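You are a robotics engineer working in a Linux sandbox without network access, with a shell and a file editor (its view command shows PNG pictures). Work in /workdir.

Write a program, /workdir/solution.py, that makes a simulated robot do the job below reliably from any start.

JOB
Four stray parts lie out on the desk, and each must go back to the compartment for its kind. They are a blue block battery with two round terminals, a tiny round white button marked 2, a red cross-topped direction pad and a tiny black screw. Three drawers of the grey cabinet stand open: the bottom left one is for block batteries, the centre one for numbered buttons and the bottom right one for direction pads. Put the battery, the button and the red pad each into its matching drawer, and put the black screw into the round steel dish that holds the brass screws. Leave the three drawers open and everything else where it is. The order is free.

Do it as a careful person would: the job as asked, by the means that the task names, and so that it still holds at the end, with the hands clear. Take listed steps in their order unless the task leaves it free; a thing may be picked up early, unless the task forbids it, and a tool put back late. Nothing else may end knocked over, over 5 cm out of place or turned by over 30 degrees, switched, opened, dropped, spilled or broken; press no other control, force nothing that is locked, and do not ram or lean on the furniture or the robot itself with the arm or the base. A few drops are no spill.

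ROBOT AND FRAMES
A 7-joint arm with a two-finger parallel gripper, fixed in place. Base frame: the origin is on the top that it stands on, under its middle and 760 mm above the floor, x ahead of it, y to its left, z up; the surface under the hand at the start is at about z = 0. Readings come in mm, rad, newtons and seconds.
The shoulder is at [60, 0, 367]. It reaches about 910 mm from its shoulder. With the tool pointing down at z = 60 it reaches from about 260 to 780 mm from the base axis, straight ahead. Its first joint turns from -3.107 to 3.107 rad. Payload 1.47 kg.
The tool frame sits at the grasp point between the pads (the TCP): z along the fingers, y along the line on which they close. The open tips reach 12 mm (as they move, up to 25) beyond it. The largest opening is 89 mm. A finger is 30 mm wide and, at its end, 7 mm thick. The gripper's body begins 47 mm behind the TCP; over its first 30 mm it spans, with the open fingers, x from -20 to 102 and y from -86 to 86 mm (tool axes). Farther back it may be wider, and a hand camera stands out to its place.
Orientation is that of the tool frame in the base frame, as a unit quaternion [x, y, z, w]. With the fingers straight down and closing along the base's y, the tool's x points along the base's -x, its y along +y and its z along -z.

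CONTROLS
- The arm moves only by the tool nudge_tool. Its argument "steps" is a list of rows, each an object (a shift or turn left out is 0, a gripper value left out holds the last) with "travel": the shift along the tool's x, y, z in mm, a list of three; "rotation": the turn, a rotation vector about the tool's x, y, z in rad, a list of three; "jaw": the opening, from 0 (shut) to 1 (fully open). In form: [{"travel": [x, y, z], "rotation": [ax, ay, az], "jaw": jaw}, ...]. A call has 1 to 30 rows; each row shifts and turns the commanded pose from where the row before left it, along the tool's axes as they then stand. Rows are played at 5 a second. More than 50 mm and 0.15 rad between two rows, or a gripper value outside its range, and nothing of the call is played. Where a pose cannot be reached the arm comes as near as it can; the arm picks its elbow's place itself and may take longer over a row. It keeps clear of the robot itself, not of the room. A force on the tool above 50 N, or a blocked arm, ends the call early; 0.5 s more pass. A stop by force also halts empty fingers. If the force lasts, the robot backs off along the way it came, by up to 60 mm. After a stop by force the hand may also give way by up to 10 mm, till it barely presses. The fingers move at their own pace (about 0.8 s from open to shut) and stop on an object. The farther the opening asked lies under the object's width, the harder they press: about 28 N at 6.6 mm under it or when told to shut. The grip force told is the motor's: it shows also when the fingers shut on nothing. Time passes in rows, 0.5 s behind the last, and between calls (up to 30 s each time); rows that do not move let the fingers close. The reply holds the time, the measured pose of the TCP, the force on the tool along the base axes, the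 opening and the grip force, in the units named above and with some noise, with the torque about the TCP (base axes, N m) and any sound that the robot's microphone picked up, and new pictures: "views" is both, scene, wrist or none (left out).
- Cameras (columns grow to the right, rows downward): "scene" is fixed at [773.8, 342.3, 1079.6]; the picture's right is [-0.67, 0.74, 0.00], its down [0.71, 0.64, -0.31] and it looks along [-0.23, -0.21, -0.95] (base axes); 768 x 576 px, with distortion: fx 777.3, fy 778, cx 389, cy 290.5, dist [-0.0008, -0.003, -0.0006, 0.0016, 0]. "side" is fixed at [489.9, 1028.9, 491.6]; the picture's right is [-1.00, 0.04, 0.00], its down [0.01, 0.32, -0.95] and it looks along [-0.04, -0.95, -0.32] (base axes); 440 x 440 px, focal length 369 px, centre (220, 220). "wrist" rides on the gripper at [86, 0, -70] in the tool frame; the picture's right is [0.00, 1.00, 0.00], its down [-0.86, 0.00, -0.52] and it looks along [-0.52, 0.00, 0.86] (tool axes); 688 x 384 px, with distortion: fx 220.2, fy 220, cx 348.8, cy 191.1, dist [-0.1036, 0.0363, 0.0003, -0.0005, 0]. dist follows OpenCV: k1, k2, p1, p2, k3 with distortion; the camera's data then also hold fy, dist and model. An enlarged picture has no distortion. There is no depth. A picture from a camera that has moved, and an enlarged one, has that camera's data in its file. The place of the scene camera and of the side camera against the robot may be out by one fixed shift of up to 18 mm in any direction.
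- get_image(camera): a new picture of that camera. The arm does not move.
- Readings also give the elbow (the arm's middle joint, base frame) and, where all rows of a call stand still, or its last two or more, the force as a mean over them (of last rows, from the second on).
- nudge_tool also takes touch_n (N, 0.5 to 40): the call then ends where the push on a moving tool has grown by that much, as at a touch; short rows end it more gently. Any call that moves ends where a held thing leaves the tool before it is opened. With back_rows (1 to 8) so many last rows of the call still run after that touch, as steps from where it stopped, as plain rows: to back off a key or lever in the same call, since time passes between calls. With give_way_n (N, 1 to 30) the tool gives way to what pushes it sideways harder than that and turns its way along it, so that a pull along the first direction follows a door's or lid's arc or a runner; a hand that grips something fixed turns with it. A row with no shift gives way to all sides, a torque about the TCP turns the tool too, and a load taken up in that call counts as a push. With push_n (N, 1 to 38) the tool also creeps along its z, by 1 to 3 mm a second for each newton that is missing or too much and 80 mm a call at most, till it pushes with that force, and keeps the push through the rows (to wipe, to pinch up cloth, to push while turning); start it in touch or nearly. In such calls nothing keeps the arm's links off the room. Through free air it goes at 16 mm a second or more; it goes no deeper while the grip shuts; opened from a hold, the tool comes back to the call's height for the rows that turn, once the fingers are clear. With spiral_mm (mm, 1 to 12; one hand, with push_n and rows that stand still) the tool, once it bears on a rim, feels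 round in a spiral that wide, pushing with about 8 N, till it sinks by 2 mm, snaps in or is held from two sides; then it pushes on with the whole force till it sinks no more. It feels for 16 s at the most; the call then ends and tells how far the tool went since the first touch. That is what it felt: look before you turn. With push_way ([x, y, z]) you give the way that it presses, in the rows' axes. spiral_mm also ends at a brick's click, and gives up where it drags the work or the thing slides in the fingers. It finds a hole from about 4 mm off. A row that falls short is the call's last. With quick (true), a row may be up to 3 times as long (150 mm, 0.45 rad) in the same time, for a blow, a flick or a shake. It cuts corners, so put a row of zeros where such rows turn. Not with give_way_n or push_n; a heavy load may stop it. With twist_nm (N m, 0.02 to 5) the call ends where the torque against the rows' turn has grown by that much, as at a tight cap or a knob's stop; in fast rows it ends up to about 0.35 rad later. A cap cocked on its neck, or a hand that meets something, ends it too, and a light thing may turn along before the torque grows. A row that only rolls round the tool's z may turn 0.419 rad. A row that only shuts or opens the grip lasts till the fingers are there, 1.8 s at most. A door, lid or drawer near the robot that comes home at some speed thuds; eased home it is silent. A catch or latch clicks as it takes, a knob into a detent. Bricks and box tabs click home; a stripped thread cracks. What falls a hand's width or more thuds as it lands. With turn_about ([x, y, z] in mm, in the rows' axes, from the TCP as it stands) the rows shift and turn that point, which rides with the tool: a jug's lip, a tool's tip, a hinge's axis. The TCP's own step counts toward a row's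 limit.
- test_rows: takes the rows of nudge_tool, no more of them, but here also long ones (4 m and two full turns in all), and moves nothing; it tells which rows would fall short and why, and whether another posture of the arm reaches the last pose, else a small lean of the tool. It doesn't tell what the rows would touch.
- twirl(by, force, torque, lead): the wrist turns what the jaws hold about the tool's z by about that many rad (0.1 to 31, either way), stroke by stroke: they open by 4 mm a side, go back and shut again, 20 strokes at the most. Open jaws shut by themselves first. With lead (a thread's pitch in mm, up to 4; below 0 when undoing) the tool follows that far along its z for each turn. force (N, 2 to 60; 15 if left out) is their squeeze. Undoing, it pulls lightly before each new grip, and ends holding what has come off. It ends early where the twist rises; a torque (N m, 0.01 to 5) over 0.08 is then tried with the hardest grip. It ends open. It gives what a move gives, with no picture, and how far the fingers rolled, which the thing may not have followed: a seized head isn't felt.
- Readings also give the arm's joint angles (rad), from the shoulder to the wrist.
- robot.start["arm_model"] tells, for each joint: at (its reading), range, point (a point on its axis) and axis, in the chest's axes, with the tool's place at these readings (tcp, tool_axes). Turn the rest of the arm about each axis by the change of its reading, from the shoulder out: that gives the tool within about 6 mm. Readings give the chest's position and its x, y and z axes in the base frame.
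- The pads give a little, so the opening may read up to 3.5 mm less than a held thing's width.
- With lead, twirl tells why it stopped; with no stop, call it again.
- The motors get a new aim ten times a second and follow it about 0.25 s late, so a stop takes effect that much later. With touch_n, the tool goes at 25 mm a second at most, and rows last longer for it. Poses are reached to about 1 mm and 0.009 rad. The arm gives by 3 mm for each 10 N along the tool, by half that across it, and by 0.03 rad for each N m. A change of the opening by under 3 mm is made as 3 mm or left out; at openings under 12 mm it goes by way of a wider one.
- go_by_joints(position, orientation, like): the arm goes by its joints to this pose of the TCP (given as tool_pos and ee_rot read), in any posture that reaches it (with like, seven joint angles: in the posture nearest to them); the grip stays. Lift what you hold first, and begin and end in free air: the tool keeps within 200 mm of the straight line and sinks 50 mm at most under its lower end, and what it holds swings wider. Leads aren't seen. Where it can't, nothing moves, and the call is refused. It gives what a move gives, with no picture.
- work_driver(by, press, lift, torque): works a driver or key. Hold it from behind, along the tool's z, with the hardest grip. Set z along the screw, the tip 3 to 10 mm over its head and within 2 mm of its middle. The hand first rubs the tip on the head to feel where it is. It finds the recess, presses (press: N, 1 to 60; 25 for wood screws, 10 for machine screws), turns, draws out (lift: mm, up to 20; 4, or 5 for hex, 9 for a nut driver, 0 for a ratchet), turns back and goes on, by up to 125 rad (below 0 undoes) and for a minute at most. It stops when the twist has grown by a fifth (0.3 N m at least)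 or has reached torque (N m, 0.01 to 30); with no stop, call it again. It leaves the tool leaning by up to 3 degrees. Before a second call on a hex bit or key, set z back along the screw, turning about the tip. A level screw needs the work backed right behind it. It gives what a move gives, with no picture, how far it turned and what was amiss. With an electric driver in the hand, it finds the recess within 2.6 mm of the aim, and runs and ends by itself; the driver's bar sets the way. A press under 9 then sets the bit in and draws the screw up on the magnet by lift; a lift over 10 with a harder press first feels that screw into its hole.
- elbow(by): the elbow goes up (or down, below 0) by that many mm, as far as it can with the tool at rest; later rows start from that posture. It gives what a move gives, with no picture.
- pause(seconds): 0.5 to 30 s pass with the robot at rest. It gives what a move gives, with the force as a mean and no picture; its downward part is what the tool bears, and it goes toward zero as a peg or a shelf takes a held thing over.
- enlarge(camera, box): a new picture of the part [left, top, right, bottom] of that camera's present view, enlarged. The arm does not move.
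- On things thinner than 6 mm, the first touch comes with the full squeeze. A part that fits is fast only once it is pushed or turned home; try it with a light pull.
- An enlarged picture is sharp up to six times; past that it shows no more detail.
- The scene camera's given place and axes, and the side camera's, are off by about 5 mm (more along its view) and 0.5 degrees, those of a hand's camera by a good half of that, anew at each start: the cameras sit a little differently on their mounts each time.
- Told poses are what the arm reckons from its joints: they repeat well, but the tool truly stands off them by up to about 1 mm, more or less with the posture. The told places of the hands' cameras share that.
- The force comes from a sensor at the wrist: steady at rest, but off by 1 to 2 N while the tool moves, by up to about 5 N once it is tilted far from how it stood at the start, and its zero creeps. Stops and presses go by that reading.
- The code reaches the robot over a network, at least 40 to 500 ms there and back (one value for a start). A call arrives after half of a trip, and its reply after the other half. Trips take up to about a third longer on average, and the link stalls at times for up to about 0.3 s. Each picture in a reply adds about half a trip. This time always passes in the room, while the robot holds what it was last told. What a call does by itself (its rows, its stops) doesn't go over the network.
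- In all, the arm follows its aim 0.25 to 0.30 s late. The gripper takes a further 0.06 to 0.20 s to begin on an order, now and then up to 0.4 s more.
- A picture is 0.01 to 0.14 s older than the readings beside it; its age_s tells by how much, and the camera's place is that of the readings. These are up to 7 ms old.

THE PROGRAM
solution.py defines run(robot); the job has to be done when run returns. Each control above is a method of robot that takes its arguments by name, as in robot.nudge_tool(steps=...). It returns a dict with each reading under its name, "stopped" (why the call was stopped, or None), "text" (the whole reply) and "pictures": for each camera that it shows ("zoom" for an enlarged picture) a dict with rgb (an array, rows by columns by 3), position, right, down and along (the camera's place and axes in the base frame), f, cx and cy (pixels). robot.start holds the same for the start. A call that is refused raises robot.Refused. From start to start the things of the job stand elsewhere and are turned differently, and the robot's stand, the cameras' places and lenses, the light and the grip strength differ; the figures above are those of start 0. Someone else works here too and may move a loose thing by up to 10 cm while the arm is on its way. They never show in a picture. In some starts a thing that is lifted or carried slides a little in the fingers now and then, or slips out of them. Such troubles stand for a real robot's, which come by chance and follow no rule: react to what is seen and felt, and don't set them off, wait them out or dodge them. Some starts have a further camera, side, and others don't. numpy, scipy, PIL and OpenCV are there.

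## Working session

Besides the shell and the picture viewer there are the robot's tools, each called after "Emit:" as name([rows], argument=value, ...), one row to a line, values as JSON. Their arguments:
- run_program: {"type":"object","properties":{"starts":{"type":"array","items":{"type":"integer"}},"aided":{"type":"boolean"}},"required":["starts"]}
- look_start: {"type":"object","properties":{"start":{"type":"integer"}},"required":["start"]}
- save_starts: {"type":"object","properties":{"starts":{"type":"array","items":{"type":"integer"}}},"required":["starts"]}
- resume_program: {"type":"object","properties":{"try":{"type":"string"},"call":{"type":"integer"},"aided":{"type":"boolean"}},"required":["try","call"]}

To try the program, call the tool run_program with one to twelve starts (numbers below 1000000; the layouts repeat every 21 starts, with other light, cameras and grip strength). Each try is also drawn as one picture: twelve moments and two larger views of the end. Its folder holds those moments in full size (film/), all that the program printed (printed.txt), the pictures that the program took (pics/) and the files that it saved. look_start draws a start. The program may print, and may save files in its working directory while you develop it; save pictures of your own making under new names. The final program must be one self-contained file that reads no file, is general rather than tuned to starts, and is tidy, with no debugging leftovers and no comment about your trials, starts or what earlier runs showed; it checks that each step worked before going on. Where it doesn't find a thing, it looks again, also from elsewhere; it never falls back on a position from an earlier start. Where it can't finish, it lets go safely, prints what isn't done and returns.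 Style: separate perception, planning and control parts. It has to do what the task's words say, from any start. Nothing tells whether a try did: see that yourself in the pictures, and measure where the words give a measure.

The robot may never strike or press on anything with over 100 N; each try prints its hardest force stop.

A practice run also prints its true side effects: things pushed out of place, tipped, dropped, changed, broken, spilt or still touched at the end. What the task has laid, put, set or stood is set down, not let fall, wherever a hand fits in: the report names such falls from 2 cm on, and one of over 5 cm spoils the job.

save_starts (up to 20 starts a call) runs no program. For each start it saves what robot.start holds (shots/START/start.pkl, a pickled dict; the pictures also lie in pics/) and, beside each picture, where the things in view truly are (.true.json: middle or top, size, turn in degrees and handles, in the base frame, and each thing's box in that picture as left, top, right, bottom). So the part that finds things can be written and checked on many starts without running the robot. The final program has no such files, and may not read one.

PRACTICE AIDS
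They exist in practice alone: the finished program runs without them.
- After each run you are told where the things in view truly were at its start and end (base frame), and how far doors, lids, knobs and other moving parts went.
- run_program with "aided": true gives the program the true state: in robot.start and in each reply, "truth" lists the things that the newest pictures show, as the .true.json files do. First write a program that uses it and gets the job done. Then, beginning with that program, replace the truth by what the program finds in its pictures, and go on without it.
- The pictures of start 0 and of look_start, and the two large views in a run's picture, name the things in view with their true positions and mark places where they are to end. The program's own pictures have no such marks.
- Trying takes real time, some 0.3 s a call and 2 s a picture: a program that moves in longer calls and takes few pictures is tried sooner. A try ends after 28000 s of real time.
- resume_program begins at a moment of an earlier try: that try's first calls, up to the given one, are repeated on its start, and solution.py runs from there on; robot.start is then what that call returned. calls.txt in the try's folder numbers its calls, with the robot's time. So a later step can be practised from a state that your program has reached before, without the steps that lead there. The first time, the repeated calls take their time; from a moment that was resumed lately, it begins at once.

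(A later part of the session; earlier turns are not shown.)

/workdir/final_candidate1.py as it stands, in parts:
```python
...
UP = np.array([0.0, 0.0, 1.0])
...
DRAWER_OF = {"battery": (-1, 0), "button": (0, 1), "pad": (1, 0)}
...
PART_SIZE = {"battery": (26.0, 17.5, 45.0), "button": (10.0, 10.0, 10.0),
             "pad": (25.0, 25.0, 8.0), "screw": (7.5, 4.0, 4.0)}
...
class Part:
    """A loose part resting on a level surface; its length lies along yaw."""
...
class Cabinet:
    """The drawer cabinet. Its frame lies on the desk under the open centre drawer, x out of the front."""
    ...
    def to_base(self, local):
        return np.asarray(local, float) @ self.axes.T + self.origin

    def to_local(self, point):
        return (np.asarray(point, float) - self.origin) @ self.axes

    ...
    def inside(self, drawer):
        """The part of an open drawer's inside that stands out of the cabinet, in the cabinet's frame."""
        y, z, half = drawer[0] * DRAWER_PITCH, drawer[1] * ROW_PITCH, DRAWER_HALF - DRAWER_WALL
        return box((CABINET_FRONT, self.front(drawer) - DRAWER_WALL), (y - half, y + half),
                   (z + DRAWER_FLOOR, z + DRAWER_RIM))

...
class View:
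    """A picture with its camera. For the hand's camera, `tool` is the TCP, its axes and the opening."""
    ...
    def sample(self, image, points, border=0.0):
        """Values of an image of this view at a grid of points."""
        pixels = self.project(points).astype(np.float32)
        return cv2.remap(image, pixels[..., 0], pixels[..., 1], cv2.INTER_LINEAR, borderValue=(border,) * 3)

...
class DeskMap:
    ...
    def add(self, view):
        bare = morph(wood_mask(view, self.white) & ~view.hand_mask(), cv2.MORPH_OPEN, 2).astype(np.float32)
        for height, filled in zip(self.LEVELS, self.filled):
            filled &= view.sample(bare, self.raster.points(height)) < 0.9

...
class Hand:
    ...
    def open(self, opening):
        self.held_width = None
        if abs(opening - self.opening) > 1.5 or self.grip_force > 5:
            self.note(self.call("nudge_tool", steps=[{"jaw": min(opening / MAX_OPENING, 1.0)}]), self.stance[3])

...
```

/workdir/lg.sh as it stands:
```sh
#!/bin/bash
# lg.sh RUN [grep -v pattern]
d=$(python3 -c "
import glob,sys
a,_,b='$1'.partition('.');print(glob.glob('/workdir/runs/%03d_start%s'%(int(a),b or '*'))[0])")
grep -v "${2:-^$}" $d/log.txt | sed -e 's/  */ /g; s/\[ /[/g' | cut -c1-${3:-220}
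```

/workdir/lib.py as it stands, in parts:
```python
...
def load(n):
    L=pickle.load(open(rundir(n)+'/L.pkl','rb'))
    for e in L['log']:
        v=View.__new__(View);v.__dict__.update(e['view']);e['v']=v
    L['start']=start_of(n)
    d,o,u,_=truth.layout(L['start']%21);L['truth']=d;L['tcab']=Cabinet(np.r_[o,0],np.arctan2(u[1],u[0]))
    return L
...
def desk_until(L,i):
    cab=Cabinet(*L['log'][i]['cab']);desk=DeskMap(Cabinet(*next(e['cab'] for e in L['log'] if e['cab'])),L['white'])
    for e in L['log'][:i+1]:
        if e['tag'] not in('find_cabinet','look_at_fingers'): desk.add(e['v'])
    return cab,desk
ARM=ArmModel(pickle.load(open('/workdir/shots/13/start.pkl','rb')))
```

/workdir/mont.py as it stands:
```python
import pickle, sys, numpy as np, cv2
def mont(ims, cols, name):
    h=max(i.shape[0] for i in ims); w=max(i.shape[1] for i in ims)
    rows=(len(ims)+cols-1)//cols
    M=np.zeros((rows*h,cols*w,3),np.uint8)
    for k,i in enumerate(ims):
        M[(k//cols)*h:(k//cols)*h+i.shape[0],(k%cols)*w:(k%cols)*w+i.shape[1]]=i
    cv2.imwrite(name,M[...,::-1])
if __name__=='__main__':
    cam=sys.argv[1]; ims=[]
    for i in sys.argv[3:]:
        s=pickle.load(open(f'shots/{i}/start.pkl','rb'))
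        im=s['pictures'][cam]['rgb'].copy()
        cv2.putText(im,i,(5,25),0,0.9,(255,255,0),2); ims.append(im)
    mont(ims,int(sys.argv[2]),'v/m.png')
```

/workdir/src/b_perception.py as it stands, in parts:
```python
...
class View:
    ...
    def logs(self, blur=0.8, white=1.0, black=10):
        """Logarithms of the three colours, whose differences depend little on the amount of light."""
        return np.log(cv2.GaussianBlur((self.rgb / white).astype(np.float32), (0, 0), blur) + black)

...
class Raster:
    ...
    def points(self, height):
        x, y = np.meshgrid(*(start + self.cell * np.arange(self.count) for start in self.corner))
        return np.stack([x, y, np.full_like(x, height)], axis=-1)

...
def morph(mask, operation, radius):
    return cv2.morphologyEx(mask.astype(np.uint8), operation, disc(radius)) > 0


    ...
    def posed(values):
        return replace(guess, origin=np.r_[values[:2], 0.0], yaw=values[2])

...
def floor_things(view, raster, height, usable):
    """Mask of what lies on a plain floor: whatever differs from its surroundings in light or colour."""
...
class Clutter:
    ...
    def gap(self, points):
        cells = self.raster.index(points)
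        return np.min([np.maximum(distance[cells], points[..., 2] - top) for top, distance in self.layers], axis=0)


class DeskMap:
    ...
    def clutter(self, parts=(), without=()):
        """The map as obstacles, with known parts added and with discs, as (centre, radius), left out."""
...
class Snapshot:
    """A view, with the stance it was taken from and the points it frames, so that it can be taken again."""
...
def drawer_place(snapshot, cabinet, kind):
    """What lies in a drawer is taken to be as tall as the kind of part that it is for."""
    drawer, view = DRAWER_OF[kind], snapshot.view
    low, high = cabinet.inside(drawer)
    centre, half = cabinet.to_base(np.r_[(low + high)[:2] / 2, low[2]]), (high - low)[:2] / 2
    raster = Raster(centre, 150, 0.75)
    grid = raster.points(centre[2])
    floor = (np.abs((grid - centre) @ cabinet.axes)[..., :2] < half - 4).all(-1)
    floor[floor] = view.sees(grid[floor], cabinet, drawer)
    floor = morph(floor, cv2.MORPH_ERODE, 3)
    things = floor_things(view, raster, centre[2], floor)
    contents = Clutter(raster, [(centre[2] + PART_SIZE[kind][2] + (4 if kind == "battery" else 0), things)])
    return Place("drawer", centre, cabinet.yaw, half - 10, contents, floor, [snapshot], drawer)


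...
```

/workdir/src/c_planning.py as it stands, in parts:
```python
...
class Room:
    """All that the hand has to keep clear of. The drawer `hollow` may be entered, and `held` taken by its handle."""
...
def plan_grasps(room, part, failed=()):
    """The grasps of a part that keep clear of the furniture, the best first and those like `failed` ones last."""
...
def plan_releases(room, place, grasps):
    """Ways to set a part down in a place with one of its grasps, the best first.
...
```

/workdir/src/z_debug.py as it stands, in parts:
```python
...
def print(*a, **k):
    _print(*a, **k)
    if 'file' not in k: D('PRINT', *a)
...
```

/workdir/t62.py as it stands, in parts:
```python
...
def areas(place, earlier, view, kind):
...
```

```bash
cd /workdir; sed -n 1,300p src/e_job.py
```

```text
# ======================================================================================================
# The job
# ======================================================================================================

# Patches of the desk to look over, as (x, y) in the cabinet's frame: where work goes on, then all around.
NEAR_PATCHES = [(390, -70), (180, -70), (170, 170), (170, 410), (390, 410), (390, 170)]
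FAR_PATCHES = [(380, 640), (150, 640), (0, 330), (280, 290), (280, 50), (540, 50), (290, -200), (60, -270)]
PATCH_HALF = (125.0, 140.0)
ATTEMPTS = 8
# What ends an attempt: a trouble that was noticed, or a picture that shows too little to be measured at all.
SETBACKS = (Trouble, ValueError, IndexError, cv2.error)
STEEP_TILT = 0.6
# A part is carried no higher than this over where it is let go, unless there is no other way.
LOW_CARRY = 150.0
# How far a drawer is slid in to get at a part beside it, and from where on it is pulled out again.
DEEPEST_PUSH, AJAR = 108.0, 15.0
# How high over the dish the hand stops to see that it is still there, and how hard the tips bear on the desk.
DISH_HEADROOM, DESK_PRELOAD = 20.0, 2.0


def square(centre, half, height=0.0):
    """Corners and middle of a level square, optionally also at a height above it."""
    offsets = np.r_[CORNER_SIGNS * [half, half, 0.5] + [0, 0, 0.5], [[0, 0, 0]]]
    return np.unique(centre + offsets * [1, 1, height], axis=0)


class Job:
    def __init__(self, robot):
        self.hand, self.arm = Hand(robot), ArmModel(robot.start)
        self.first_views = [View(picture) for picture in robot.start["pictures"].values()]
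        self.cabinet = self.white = self.desk = None
        self.cabinet_views, self.calibrated = [], False
        self.sightings = {kind: [] for kind in PART_SIZE}
        self.dish_sightings = []
        self.last_seen, self.failed_grasps = {}, {kind: [] for kind in PART_SIZE}
        self.left, self.unchecked_drawers = list(PART_SIZE), set()

    # ---- Getting about -------------------------------------------------------------------------------

    def room(self, target=None, without=(), hollow=None):
        """The room as it is known now; the part `target` and the discs `without` do not count as obstacles."""
        others = [self.sightings[kind][0] for kind in self.left
                  if self.sightings[kind] and (target is None or kind != target.kind)]
        others += [Part("dish", rim - DISH_RIM / 2 * UP, 0.0, DISH_SIZE) for _, rim in self.dish_sightings[:1]]
        if target is not None:
            without = [*without, (target.centre, target.radius + 5 + target.size[2] / 6)]
        return Room(self.arm, self.cabinet, (self.desk.clutter(others, without),), hollow)

    def go_to_any(self, goals, room):
        """Go to the first of some stances that the arm can get to, and tell whether there was one."""
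        for goal in goals[:5]:
            for route in islice(plan_routes(room, self.hand.stance, goal, self.hand.opening), 3):
                if self.hand.can_follow(route.stances):
                    self.hand.follow(route.stances)
                    return True
        return False

    def travel(self, goals, room):
        """Go to one of some stances, starting anew from the plain posture if the arm cannot get there."""
        if not self.hand.is_contorted:
            with suppress(FellShort):
                if self.go_to_any(goals, room):
                    return
        self.straighten()
        if not self.go_to_any(goals, room):
            raise Trouble("no clear way leads there")

    def straighten(self):
        """Bring the arm into its plain posture. That swings the hand, so it is done high over the open desk."""
        hand, shoulder = self.hand, self.arm.shoulder * [1, 1, 0]
        towards = self.cabinet.to_base([290, 0, 0]) - shoulder
        bearing = np.arctan2(towards[1], towards[0])
        home = np.r_[shoulder + 380 * heading(bearing) + 390 * UP, bearing, 0.0, 0.0]
        azimuths = (hand.stance[3], *(bearing + np.array([0.0, 1.3, -1.3])))
        with suppress(FellShort):
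            self.go_to_any([np.r_[home[:3], azimuth, 0.0, 0.0] for azimuth in azimuths], self.room())
        if np.linalg.norm(hand.stance[:3] - home[:3]) > 60:
            with suppress(FellShort):
                self.rise()
            for position in (np.r_[hand.stance[:2], home[2]], home[:3]):
                with suppress(FellShort):
                    hand.move(np.r_[position, hand.stance[3:]])
        hand.jump(home, [bearing, -0.4, 0.0, 2.1, 0.0, 1.4, 0.0])

    def line_up(self, stance):
        """Take on a steep tilt high up and from the plain posture, where the wrist bends the right way for it."""
        if abs(stance[5]) > STEEP_TILT:
            self.straighten()
            path = self.hand.aligned([np.r_[self.hand.stance[:3], stance[3], 0.0, tilt] for tilt in (0.0, stance[5])])
            if self.hand.can_follow(path):
                self.hand.follow([self.hand.stance, *path])

    def rise(self):
        """Get out of any tight place, to where the fingers may open."""
        room = self.room(hollow=self.cabinet.drawer_under(self.hand.stance[:3]))
        ways, _ = escapes(room, self.hand.stance, self.hand.opening, None, EMPTY_MARGINS + (22, 0, 0, 0))
        if len(ways):
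            self.hand.follow(without_repeats(ways[0]), GENTLE)

    def face(self, bearing):
        """Look out in a direction from close by the robot, where nothing else can stand."""
        shoulder = self.arm.shoulder * [1, 1, 0]
        offset = self.hand.stance[:3] - shoulder
        present = np.arctan2(offset[1], offset[0])
        if self.hand.stance[2] > 340 and np.hypot(*offset[:2]) > 330:
            self.hand.move(np.r_[shoulder + 310 * heading(present) + self.hand.stance[2] * UP, self.hand.stance[3:]])
        for angle in np.linspace(present, bearing, int(abs(bearing - present) / 1.0) + 2)[1:]:
            stance = np.r_[shoulder + 385 * heading(angle) + 310 * UP, angle + np.pi + 0.4, 0.0, -0.55]
            self.hand.jump(stance, [angle, -0.7, 0.0, 2.3, 0.0, 0.6, 2.7])

    # ---- Finding things ------------------------------------------------------------------------------

    def look(self, targets):
        view = self.hand.look(targets)
        self.desk.add(view)
        return view

    def look_at(self, targets, eye, leeway=40.0, hollow=None, frame=None):
        """Bring the camera to where it sees the targets from near `eye`, and take a picture of them or of `frame`."""
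        room = self.room(hollow=hollow)
        self.travel(plan_looks(room, self.hand.lens, self.hand.stance, targets, eye, self.hand.opening, leeway), room)
        return self.look(targets if frame is None else frame)

    def find_cabinet(self):
        """Turn to where the first pictures suggest the cabinet is, if that is nearby, and on round until it shows."""
        guess, _ = guess_cabinet(self.first_views, cell=6.0)
        likely, here = (np.arctan2(point[1], point[0]) for point in (guess.origin, self.hand.stance))
        bearings = list(here + np.array([0.0, 0.7, -0.7, 0.35, -0.35, 1.4, -1.4, 2.1, -2.1, 2.8, -2.8]))
        bearings.insert(0 if abs(likely - here) < 0.9 else 3, likely)
        for bearing in np.clip(bearings, -2.7, 2.7):
            with suppress(Trouble):
                self.face(bearing)
            guess, _ = guess_cabinet([self.hand.look()], cell=5.0)
            view = self.hand.look(guess.to_base(box_corners(box((-45, 95), (-190, 190), (0, 200)))))
            guess, labels = guess_cabinet([view], guess.origin, 320.0, 2.0, guess.yaw + np.radians(np.arange(-9, 10)))
            cabinet, edges = fit_cabinet([view], guess, (9.0, 6.0, 4.0, 3.0))
            if labels > 3.0 and edges > 0.5:
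                self.cabinet, self.white = cabinet, measure_white(view, cabinet)
                self.desk, self.cabinet_views = DeskMap(cabinet, self.white), [view]
                return
        raise Trouble("the cabinet was not found")

    def calibrate(self):
        """Measure how the camera sits on the hand, once its fingers show against a bright ground."""
        if not self.calibrated:
            error, share = measure_mount_error([self.hand.look_at_fingers()])
            if share > 0.8:
                self.hand.mount_error[:], self.calibrated = error, True

    def refit_cabinet(self, view):
        cabinet, edges = fit_cabinet([*self.cabinet_views, view], self.cabinet)
        if edges < 0.35:
            raise Trouble("the open drawers do not show where they were expected")
        self.cabinet = cabinet
        self.cabinet_views = [*self.cabinet_views[-8:], view]

    def note_sightings(self, view, near):
        """Keep, the likeliest first, whatever in a picture may be one of the stray parts or the dish."""
        for kind in self.left:
            known = sorted(find_parts(view, kind, self.white, self.cabinet, near) + self.sightings[kind],
                           key=lambda part: -part.quality)
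            self.sightings[kind] = [part for rank, part in enumerate(known)
                                    if all(np.linalg.norm(part.centre - other.centre) > 20 for other in known[:rank])]
        if "screw" in self.left:
            self.dish_sightings = sorted(find_dishes(view, self.cabinet, near, 450.0) + self.dish_sightings,
                                         key=lambda sighting: -sighting[0])

    def look_over(self, patch, height):
        corners = self.cabinet.to_base(np.r_[patch, 0.0] + np.unique(CORNER_SIGNS * [*PATCH_HALF, 0], axis=0))
        middle = corners.mean(0)
        view = self.look_at(np.r_[corners, [middle]], middle + height * UP, 70.0)
        self.calibrate()
        self.note_sightings(view, middle)
        return view

    def front_view(self):
        """A low view of the drawers, which also shows the nook under the centre one."""
        targets = self.cabinet.to_base([(75, y, z) for y in (-175, 175) for z in (0, 80)]
                                       + [(75, 0, 155), (-20, 0, 0), (-20, 0, 45), (140, 0, 0)])
        return self.look_at(targets, self.cabinet.to_base([300, 0, 175]))

    def survey(self, patches, height):
        """Look over patches of the desk and into the nook, yielding each picture."""
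        for patch in patches:
            try:
                if patch == "nook":
                    view = self.front_view()
                    self.note_sightings(view, self.cabinet.to_base([50, 0, 0]))
                else:
                    view = self.look_over(patch, height)
            except Trouble as trouble:
                print(f"could not look everywhere: {trouble}")
            else:
                yield view

    def searches(self, name):
        """Look for a thing in ever more places, giving the caller a turn before and after each picture."""
        yield
        patches = NEAR_PATCHES + ["nook"] + FAR_PATCHES
        if name in self.last_seen:
            x, y, _ = self.cabinet.to_local(self.last_seen[name])
            patches[:6] = sorted(NEAR_PATCHES, key=lambda patch: np.hypot(patch[0] - x, patch[1] - y))
            patches[:0] = [(max(x, 150), y)] + ["nook"] * bool(x < 220 and abs(y) < 200)
        yield from self.survey(patches, 330.0)

    def best_match(self, view, expected, place, least_quality=0.5):
        """The likeliest part of the expected kind in a picture; what lies in the dish is not a stray."""
        for part in find_parts(view, expected.kind, self.white, self.cabinet, expected.centre):
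            in_dish = place.name == "dish" and np.linalg.norm((part.centre - place.centre)[:2]) < DISH_RADIUS
            if part.quality > least_quality and not in_dish:
                return part
        return None

    def inspect(self, sighting, place):
        """Look closely at a sighting, or around it if nothing lies there; gives the part or None."""
        for _ in range(2):
            foot, eye = sighting.centre * [1, 1, 0], sighting.centre + 190 * UP
            if self.cabinet.overhangs(foot):
                eye = self.cabinet.to_base([230, self.cabinet.to_local(foot)[1] / 2, 150])
            frame = square(foot, 25 + 1.5 * sighting.radius, sighting.size[2])
            view = self.look_at(square(foot, sighting.radius, sighting.size[2]), eye, frame=frame)
            found = self.best_match(view, sighting, place)
            if found is not None:
                return found
            sighting = self.best_match(self.look(square(foot, 125.0)), sighting, place, 0.6)
            if sighting is None:
                break
        return None

    def locate(self, kind, place):
        """The stray part of a kind, freshly measured from close by."""
        refuted = []
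        for _ in self.searches(kind):
            while self.sightings[kind]:
                sighting = self.sightings[kind][0]
                if all(np.linalg.norm(sighting.centre - spot) > 12 for spot in refuted):
                    refuted.append(sighting.centre)
                    self.last_seen.setdefault(kind, sighting.centre)
                    try:
                        part = self.inspect(sighting, place)
                    except Trouble as trouble:
                        print(f"could not look everywhere: {trouble}")
                        part = None
                    if part is not None:
                        self.sightings[kind][0], self.last_seen[kind] = part, part.centre
                        return part
                self.sightings[kind].pop(0)
        raise Trouble("it was not found")

    def note_push(self, view, drawer):
        push = measure_push(view, self.cabinet, drawer)
        self.cabinet = self.cabinet.with_push(drawer, push if push > AJAR / 2 else 0.0)
        self.unchecked_drawers.discard(drawer)

    def look_into(self, drawer):
        """Look into a drawer from above and note how far it stands open; gives the snapshot."""
        low, high = self.cabinet.with_push(drawer, 0.0).inside(drawer)
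        corners = box_corners(np.array([low + [20, 8, 0], high - [8, 8, 0]]))
        targets = self.cabinet.to_base(corners[corners[:, 2] < low[2] + 1])
        eye = self.cabinet.to_base([30, (low[1] + high[1]) / 2, low[2] + 250])
        frame = self.cabinet.to_base(box_corners(np.array([low - [0, 12, 0], high + [26, 12, 0]])))
        view = self.look_at(targets, eye, hollow=drawer, frame=frame)
        self.note_push(view, drawer)
        return Snapshot(view, self.hand.stance, frame)

    def examine_drawer(self, kind):
        """Look into a part's drawer; gives it as a place."""
        snapshot = self.look_into(DRAWER_OF[kind])
        self.refit_cabinet(snapshot.view)
        return drawer_place(snapshot, self.cabinet, kind)

    def inspect_dish(self, guess):
        """Look closely at what may be the dish with the brass screws, or around it; gives it as a place or None."""
        for _ in range(2):
            frame = square(guess, DISH_RADIUS + 22)
            view = self.look_at(square(guess, DISH_FLOOR_RADIUS - 4), guess + 210 * UP, frame=frame)
            quality, centre = measure_dish(view, self.cabinet, guess, 25.0)
            if quality > 0.5 and np.linalg.norm(centre - guess) < 20 and brass_area(view, self.white, centre) > 12:
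                self.dish_sightings.insert(0, (np.inf, centre))
                return dish_place(Snapshot(view, self.hand.stance, frame), centre)
            nearby = find_dishes(self.look(square(guess, 160.0)), self.cabinet, guess, 220.0)
            if not nearby:
                break
            guess = nearby[0][1]
        return None

    def examine_dish(self):
        """Find the dish and look into it; gives it as a place."""
        refuted = []
        for _ in self.searches("dish"):
            while self.dish_sightings:
                _, guess = self.dish_sightings.pop(0)
                if all(np.linalg.norm(guess - spot) > 25 for spot in refuted):
                    refuted.append(guess)
                    self.last_seen.setdefault("dish", guess)
                    try:
                        place = self.inspect_dish(guess)
                    except Trouble as trouble:
                        print(f"could not look everywhere: {trouble}")
                        place = None
```

```bash
cd /workdir; ./lg.sh 38.89 '^$' 140 | grep -E "LOOK.*look_into" ; cat > t89.py <<'E'
from lib import *
import sys
L=load('38.89')
ids=[i for i,e in enumerate(L['log']) if e['tag']=='look_into'][:8]
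ims=[]
for i in [ids[0],ids[-1]]:
    cab=Cabinet(*L['log'][i+1]['cab']); _,desk=desk_until(L,i)
    v=L['log'][i]['v']
    place=drawer_place(Snapshot(v,L['log'][i]['stance'],None),cab,'battery')
    print(i,cab.origin,np.degrees(cab.yaw),L['tcab'].origin,cab.pushed_in,[ (k,type(x)) for k,x in place.contents.__dict__.items()])
    grid=place.contents.raster.points(place.centre[2])
    g=place.contents.gap(grid+10*UP)
    im=np.dstack([place.floor*100,(g<=0)*255,place.floor*100]).astype(np.uint8)
    ims+=[v.rgb,cv2.resize(im,(384,384))]
    part=Part('battery',np.array([666.8,295.6,PART_SIZE['battery'][2]/2]),np.radians(105),PART_SIZE['battery'])
    room=Room(ARM,cab,(desk.clutter([], [(part.centre,part.radius+12)]),))
    grasps=plan_grasps(room,part)
    print(len(grasps))
    rel=plan_releases(room,place,grasps)
    print('releases',len(rel))
    for r in rel[:6]: print(r.grasp.purchase,r.grasp.width,np.degrees(r.grasp.stance[5]),cab.to_local(r.grasp.load.posed(r.stance)[0]),np.degrees(r.stance[3:]-[cab.yaw,0,0]),'%.0f %.0f %.0f %.0f'%(r.drop,r.height,r.sink,r.cost))
mont(ims,2,'v/m.png')
E
python3 t89.py; grep -n "class Clutter" -A40 src/b_perception.py | cut -d- -f2- | head -60; grep -n "def floor_things" -A22 src/b_perception.py
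```

```text
LOOK 13 look_into f 397 eye [40. -119. 275.] [382. -3. 11.]
LOOK 17 look_into f 386 eye [33. -115. 277.] [372. -4. 11.]
LOOK 24 look_into f 393 eye [34. -117. 275.] [19. -1. 11.]
LOOK 28 look_into f 392 eye [32. -114. 274.] [11. -2. 10.]
LOOK 32 look_into f 392 eye [41. -117. 275.] [10. -3. 11.]
LOOK 37 look_into f 386 eye [35. -117. 275.] [13. -3. 11.]
LOOK 41 look_into f 386 eye [36. -115. 277.] [15. -2. 12.]
LOOK 45 look_into f 395 eye [34. -113. 275.] [18. -4. 11.]
LOOK 49 look_into f 369 eye [34. -8. 335.] [9. -0. 10.]
LOOK 53 look_into f 364 eye [32. 109. 258.] [10. -0. 11.]
LOOK 57 look_into f 360 eye [32. 113. 257.] [10. -0. 12.]
13 [783.46 117.81   0.  ] 134.9178525200834 [782. 116.   0.] {(-1, 0): 0.0} [('raster', <class 'lib.Raster'>), ('layers', <class 'list'>)]
603
releases 0
45 [783.82 117.15   0.  ] 134.82893629026725 [782. 116.   0.] {(-1, 0): 0.0} [('raster', <class 'lib.Raster'>), ('layers', <class 'list'>)]
603
releases 0
517:class Clutter:
    """Loose things, given as (top height, footprint mask) and kept as distances from the footprints."""

    def __init__(self, raster, layers):
        self.raster, self.layers = raster, []
        for top, mask in layers:
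            outside, inside = (cv2.distanceTransform(side.astype(np.uint8), cv2.DIST_L2, 3) for side in (~mask, mask))
            self.layers.append((top, (np.clip(outside - inside, -200, 200) - 0.5) * raster.cell))

    def gap(self, points):
        cells = self.raster.index(points)
        return np.min([np.maximum(distance[cells], points[..., 2] - top) for top, distance in self.layers], axis=0)


class DeskMap:
    """The room that things on the desk may fill: whatever a picture shows bare desk through is empty."""
    LEVELS = (2.0, 14.0, 28.0, 50.0, 80.0, 100.0)

    def __init__(self, cabinet, white):
        self.raster, self.white = Raster(cabinet.to_base([260, 180, 0]), 640, 3.0), white
        x, y, _ = np.moveaxis(cabinet.to_local(self.raster.points(0.0)), -1, 0)
        at_cabinet = (x < DRAWER_FRONT + HANDLE_DEPTH + 4) & (np.abs(y) < CABINET_HALF + 4)
        self.filled = [~at_cabinet for _ in self.LEVELS[1:]]

    def add(self, view):
        bare = morph(wood_mask(view, self.white) & ~view.hand_mask(), cv2.MORPH_OPEN, 2).astype(np.float32)
        for height, filled in zip(self.LEVELS, self.filled):
            filled &= view.sample(bare, self.raster.points(height)) < 0.9

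    def forget(self, part):
        """Clear the room of a part that has been taken away."""
        distance = np.linalg.norm(self.raster.points(0.0)[..., :2] - part.centre[:2], axis=-1)
        for filled in self.filled:
            filled &= distance > part.radius + 3

    def clutter(self, parts=(), without=()):
        """The map as obstacles, with known parts added and with discs, as (centre, radius), left out."""
        grid, layers = self.raster.points(0.0), []

        def around(centre, radius):
            return np.linalg.norm(grid[..., :2] - centre[:2], axis=-1) < radius
504:def floor_things(view, raster, height, usable):
505-    """Mask of what lies on a plain floor: whatever differs from its surroundings in light or colour."""
506-    logs = view.sample(view.logs(1.0), raster.points(height), border=3.0)
507-    _, nearest = cv2.distanceTransformWithLabels((~usable).astype(np.uint8), cv2.DIST_L2, 3,
508-                                                 labelType=cv2.DIST_LABEL_PIXEL)
509-    filled = logs[usable][nearest - 1] if usable.any() else logs
510-    contrast = filled - local_background(filled, 45 / raster.cell)
511-    tint = np.diff(filled, axis=-1)
512-    coloured = np.linalg.norm(tint - np.median(tint[usable], axis=0), axis=-1) > 0.25
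513-    things = ((np.abs(contrast.mean(-1)) > 0.2) | coloured) & usable
514-    return morph(morph(things, cv2.MORPH_CLOSE, 2 / raster.cell), cv2.MORPH_OPEN, 1 / raster.cell)
515-
516-
517-class Clutter:
518-    """Loose things, given as (top height, footprint mask) and kept as distances from the footprints."""
519-
520-    def __init__(self, raster, layers):
521-        self.raster, self.layers = raster, []
522-        for top, mask in layers:
523-            outside, inside = (cv2.distanceTransform(side.astype(np.uint8), cv2.DIST_L2, 3) for side in (~mask, mask))
524-            self.layers.append((top, (np.clip(outside - inside, -200, 200) - 0.5) * raster.cell))
525-
526-    def gap(self, points):
```

View /workdir/v/m.png

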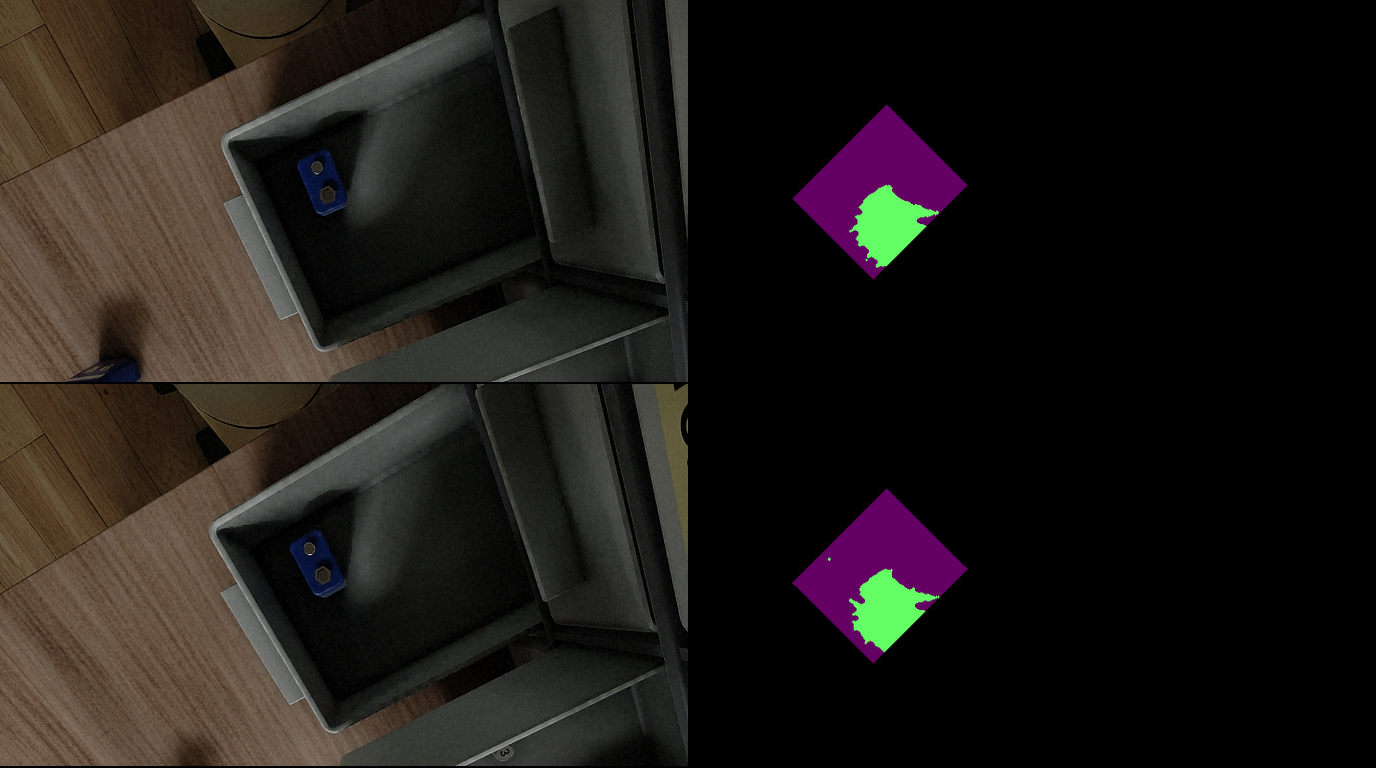

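```bash
cd /workdir; grep -n "def logs" -A8 src/*.py; cat > t90.py <<'E'
from lib import *
import os,re
items=[]
for d in sorted(glob.glob('runs/0[23]*')):
    if not os.path.exists(d+'/L.pkl') or int(d[5:8])<26: continue
    try: L=pickle.load(open(d+'/L.pkl','rb'))
    except Exception as e: continue
    s=int(re.search(r'start(\d+)',d).group(1))
    seen=set()
    for i,e in enumerate(L['log'][:-1]):
        if e['tag'] in('look_into','examine_drawer') and e['cab']:
            v=View.__new__(View);v.__dict__.update(e['view'])
            cab=Cabinet(*L['log'][i+1]['cab'])
            y=cab.to_local(v.position)[1]
            kind='battery' if y<-58 else 'pad' if y>58 else 'button'
            if kind in seen or any(p>0 for p in cab.pushed_in.values()): continue
            seen.add(kind)
            e['view'].pop('_cache',None)
            items.append(dict(run=d[5:8],start=s,kind=kind,view=e['view'],cab=L['log'][i+1]['cab'],stance=e['stance']))
    del L
pickle.dump(items,open('drawer_views.pkl','wb'))
print(len(items), sum(i['kind']=='battery' for i in items))
E
python3 t90.py; ls -la drawer_views.pkl
```

```text
src/b_perception.py:48:    def logs(self, blur=0.8, white=1.0, black=10):
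src/b_perception.py-49-        """Logarithms of the three colours, whose differences depend little on the amount of light."""
src/b_perception.py-50-        return np.log(cv2.GaussianBlur((self.rgb / white).astype(np.float32), (0, 0), blur) + black)
src/b_perception.py-51-
src/b_perception.py-52-    def rays(self, pixels):
src/b_perception.py-53-        """Directions through pixels of an undistorted picture, scaled to unit depth."""
src/b_perception.py-54-        flat = (np.asarray(pixels, float) - self.centre) / self.focal
src/b_perception.py-55-        return np.concatenate([flat, np.ones_like(flat[..., :1])], axis=-1) @ self.axes.T
src/b_perception.py-56-
139 46
-rw-r--r-- 1 agent agent 109706524 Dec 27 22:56 drawer_views.pkl
```

```bash
cd /workdir; cat > t91.py <<'E'
from lib import *
items=pickle.load(open('drawer_views.pkl','rb'))
kind=sys.argv[1]
ims=[];areas=[]
for it in items:
    if it['kind']!=kind: continue
    v=View.__new__(View);v.__dict__.update(it['view']);cab=Cabinet(*it['cab'])
    place=drawer_place(Snapshot(v,it['stance'],None),cab,kind)
    # view aligned to the cabinet
    low,high=cab.inside(DRAWER_OF[kind])
    xs=np.arange(low[0]-2,high[0]+2,0.75);ys=np.arange(low[1]-2,high[1]+2,0.75)
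    P=cab.to_base(np.stack([*np.meshgrid(xs,ys,indexing='ij'),np.full((len(xs),len(ys)),low[2])],-1))
    img=v.sample(v.rgb.astype(np.float32),P)
    img=np.clip(img*(90/np.median(img)),0,255).astype(np.uint8)
    m=(place.contents.gap(P+1*UP)<=0).astype(np.uint8)
    cs,_=cv2.findContours(m,cv2.RETR_LIST,cv2.CHAIN_APPROX_NONE)
    img=np.ascontiguousarray(img);cv2.drawContours(img,cs,-1,(0,255,0),1)
    a=m.sum()*0.75**2;areas.append(a)
    cv2.putText(img,f"{it['start']} {a:.0f}",(2,12),0,0.45,(255,255,0),1)
    ims.append(img)
mont(ims,10,'v/m.png');print(np.sort(areas).round())
E
python3 t91.py battery
```

```text
[1112. 1115. 1174. 1220. 1285. 1310. 1316. 1318. 1343. 1383. 1450. 1615. 1632. 1720. 1753. 1926. 1929. 1966. 1972. 1987. 1992. 1993. 2014. 2016. 2023. 2069. 2085. 2143. 2157. 2203. 2217. 2228. 2234. 2245. 2270. 2278.
 2279. 2282. 2285. 2290. 2291. 2323. 2348. 2357. 2379. 2455.]
```

View /workdir/v/m.png

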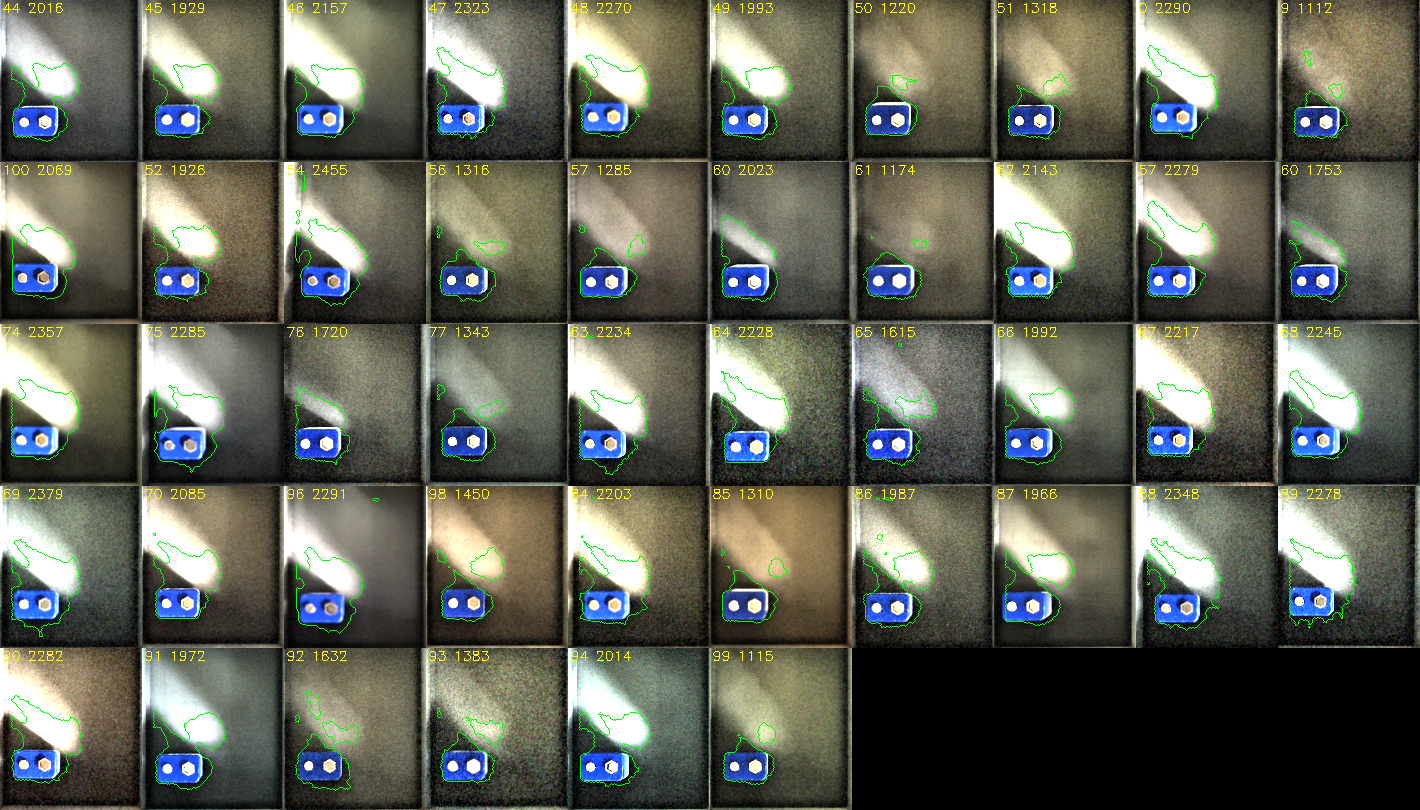

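```bash
cd /workdir; python3 t91.py button; cp v/m.png v/m_button.png; python3 t91.py pad; cp v/m.png v/m_pad.png; python3 -c "
import cv2,numpy as np
a,b=cv2.imread('v/m_button.png'),cv2.imread('v/m_pad.png');cv2.imwrite('v/m.png',np.vstack([a,b]))"
```

```text
[ 984. 1095. 1142. 1151. 1155. 1160. 1171. 1187. 1189. 1192. 1204. 1208. 1222. 1228. 1229. 1230. 1243. 1250. 1253. 1258. 1264. 1268. 1269. 1276. 1277. 1282. 1287. 1298. 1299. 1304. 1308. 1322. 1324. 1326. 1334. 1362.
 1369. 1381. 1382. 1383. 1386. 1390. 1395. 1416. 1460. 1465. 1476.]
[1147. 1150. 1244. 1245. 1246. 1259. 1274. 1275. 1284. 1289. 1290. 1298. 1302. 1310. 1310. 1311. 1332. 1333. 1357. 1364. 1366. 1372. 1374. 1384. 1386. 1394. 1397. 1398. 1403. 1410. 1439. 1452. 1459. 1463. 1465. 1469.
 1493. 1508. 1511. 1537. 1564. 1589. 1686. 1826. 1846. 1876.]
```

View /workdir/v/m.png

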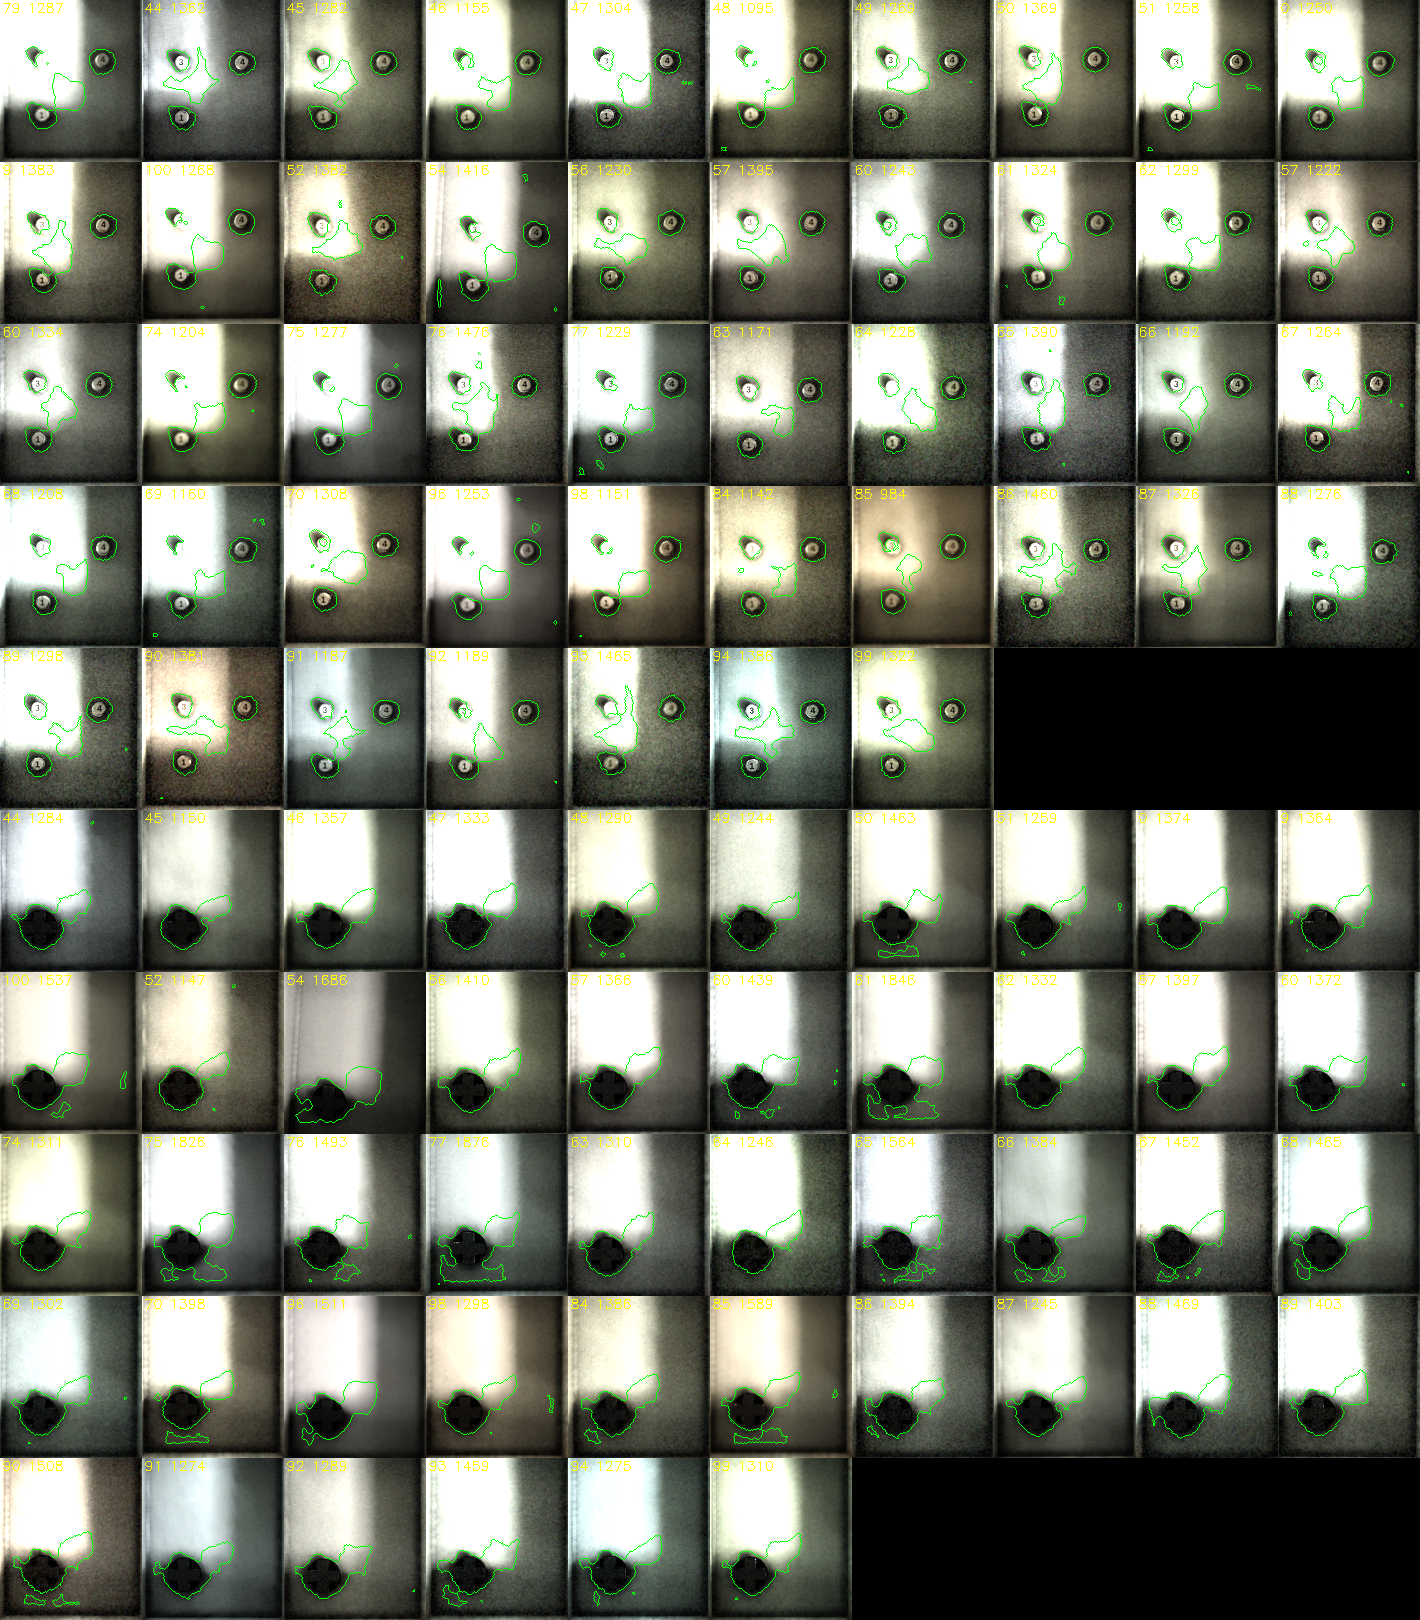

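```bash
cd /workdir; cp -r src src_v1; cat edit.py; grep -n "^def morph" -A8 src/*.py; grep -n "^def disc" -A5 src/*.py; grep -n "^PART_SIZE" -A3 src/a_models.py; python3 - <<'E'
import re
p='/workdir/src/b_perception.py'
s=open(p).read()
old='''    things = floor_things(view, raster, centre[2], floor)
    contents = Clutter(raster, [(centre[2] + PART_SIZE[kind][2] + (4 if kind == "battery" else 0), things)])
'''
new='''    top = centre[2] + PART_SIZE[kind][2]
    if kind == "battery":
        contents = Clutter(raster, [(top + 4, blue_things(view, raster, top, floor))])
    else:
        contents = Clutter(raster, [(top, floor_things(view, raster, centre[2], floor))])
'''
assert old in s
s=s.replace(old,new)
old='''class Clutter:
'''
new='''def blue_things(view, raster, height, usable):
    """Mask of the blue things whose tops are at a height, with a rim; the long shadows that they cast are left out."""
    red, _, blue = np.moveaxis(view.sample(view.logs(1.5), raster.points(height)), -1, 0)
    things = (blue - red > np.median((blue - red)[usable]) + 0.3) & morph(usable, cv2.MORPH_DILATE, 4 / raster.cell)
    things = morph(morph(things, cv2.MORPH_OPEN, 1 / raster.cell), cv2.MORPH_CLOSE, 6 / raster.cell)
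    return morph(things, cv2.MORPH_DILATE, 3 / raster.cell)


class Clutter:
'''
assert s.count(old)==1
s=s.replace(old,new)
open(p,'w').write(s)
E
python3 t91.py battery
```

```text
def sub(path, pairs):
    s = open(path).read()
    for a, b in pairs:
        assert s.count(a) == 1, (path, s.count(a), a)
        s = s.replace(a, b)
    open(path, 'w').write(s)
def between(path, a, b, new):
    s = open(path).read()
    assert s.count(a) == 1, (path, s.count(a), a)
    i = s.index(a); j = s.index(b, i + len(a)) if b else len(s)
    open(path, 'w').write(s[:i] + new + s[j:])
src/b_perception.py:118:def morph(mask, operation, radius):
src/b_perception.py-119-    return cv2.morphologyEx(mask.astype(np.uint8), operation, disc(radius)) > 0
src/b_perception.py-120-
src/b_perception.py-121-
src/b_perception.py-122-def local_background(logs, pixels):
src/b_perception.py-123-    """Median of a log image over windows about `pixels` wide."""
src/b_perception.py-124-    shrink = max(pixels / 31, 1.0)
src/b_perception.py-125-    small = cv2.resize(logs, None, fx=1 / shrink, fy=1 / shrink, interpolation=cv2.INTER_AREA)
src/b_perception.py-126-    coded = np.clip((small - 2.2) * 72 + 0.5, 0, 255).astype(np.uint8)
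src/b_perception.py:113:def disc(radius):
src/b_perception.py-114-    size = 2 * max(int(round(radius)), 0) + 1
src/b_perception.py-115-    return cv2.getStructuringElement(cv2.MORPH_ELLIPSE, (size, size))
src/b_perception.py-116-
src/b_perception.py-117-
src/b_perception.py-118-def morph(mask, operation, radius):
50:PART_SIZE = {"battery": (26.0, 17.5, 45.0), "button": (10.0, 10.0, 10.0),
51-             "pad": (25.0, 25.0, 8.0), "screw": (7.5, 4.0, 4.0)}
52-# How far over the desk the fingertips stay when they take a part; the button's flange passes under them.
53-TIP_HEIGHT = {"battery": 2.0, "button": 2.5, "pad": 1.0, "screw": 0.0}
[794. 804. 817. 818. 821. 822. 825. 831. 832. 832. 834. 836. 838. 838. 842. 845. 846. 847. 850. 851. 851. 852. 853. 854. 855. 857. 857. 857. 869. 870. 872. 873. 879. 879. 880. 881. 882. 884. 889. 895. 899. 899. 910.
 911. 915. 932.]
```

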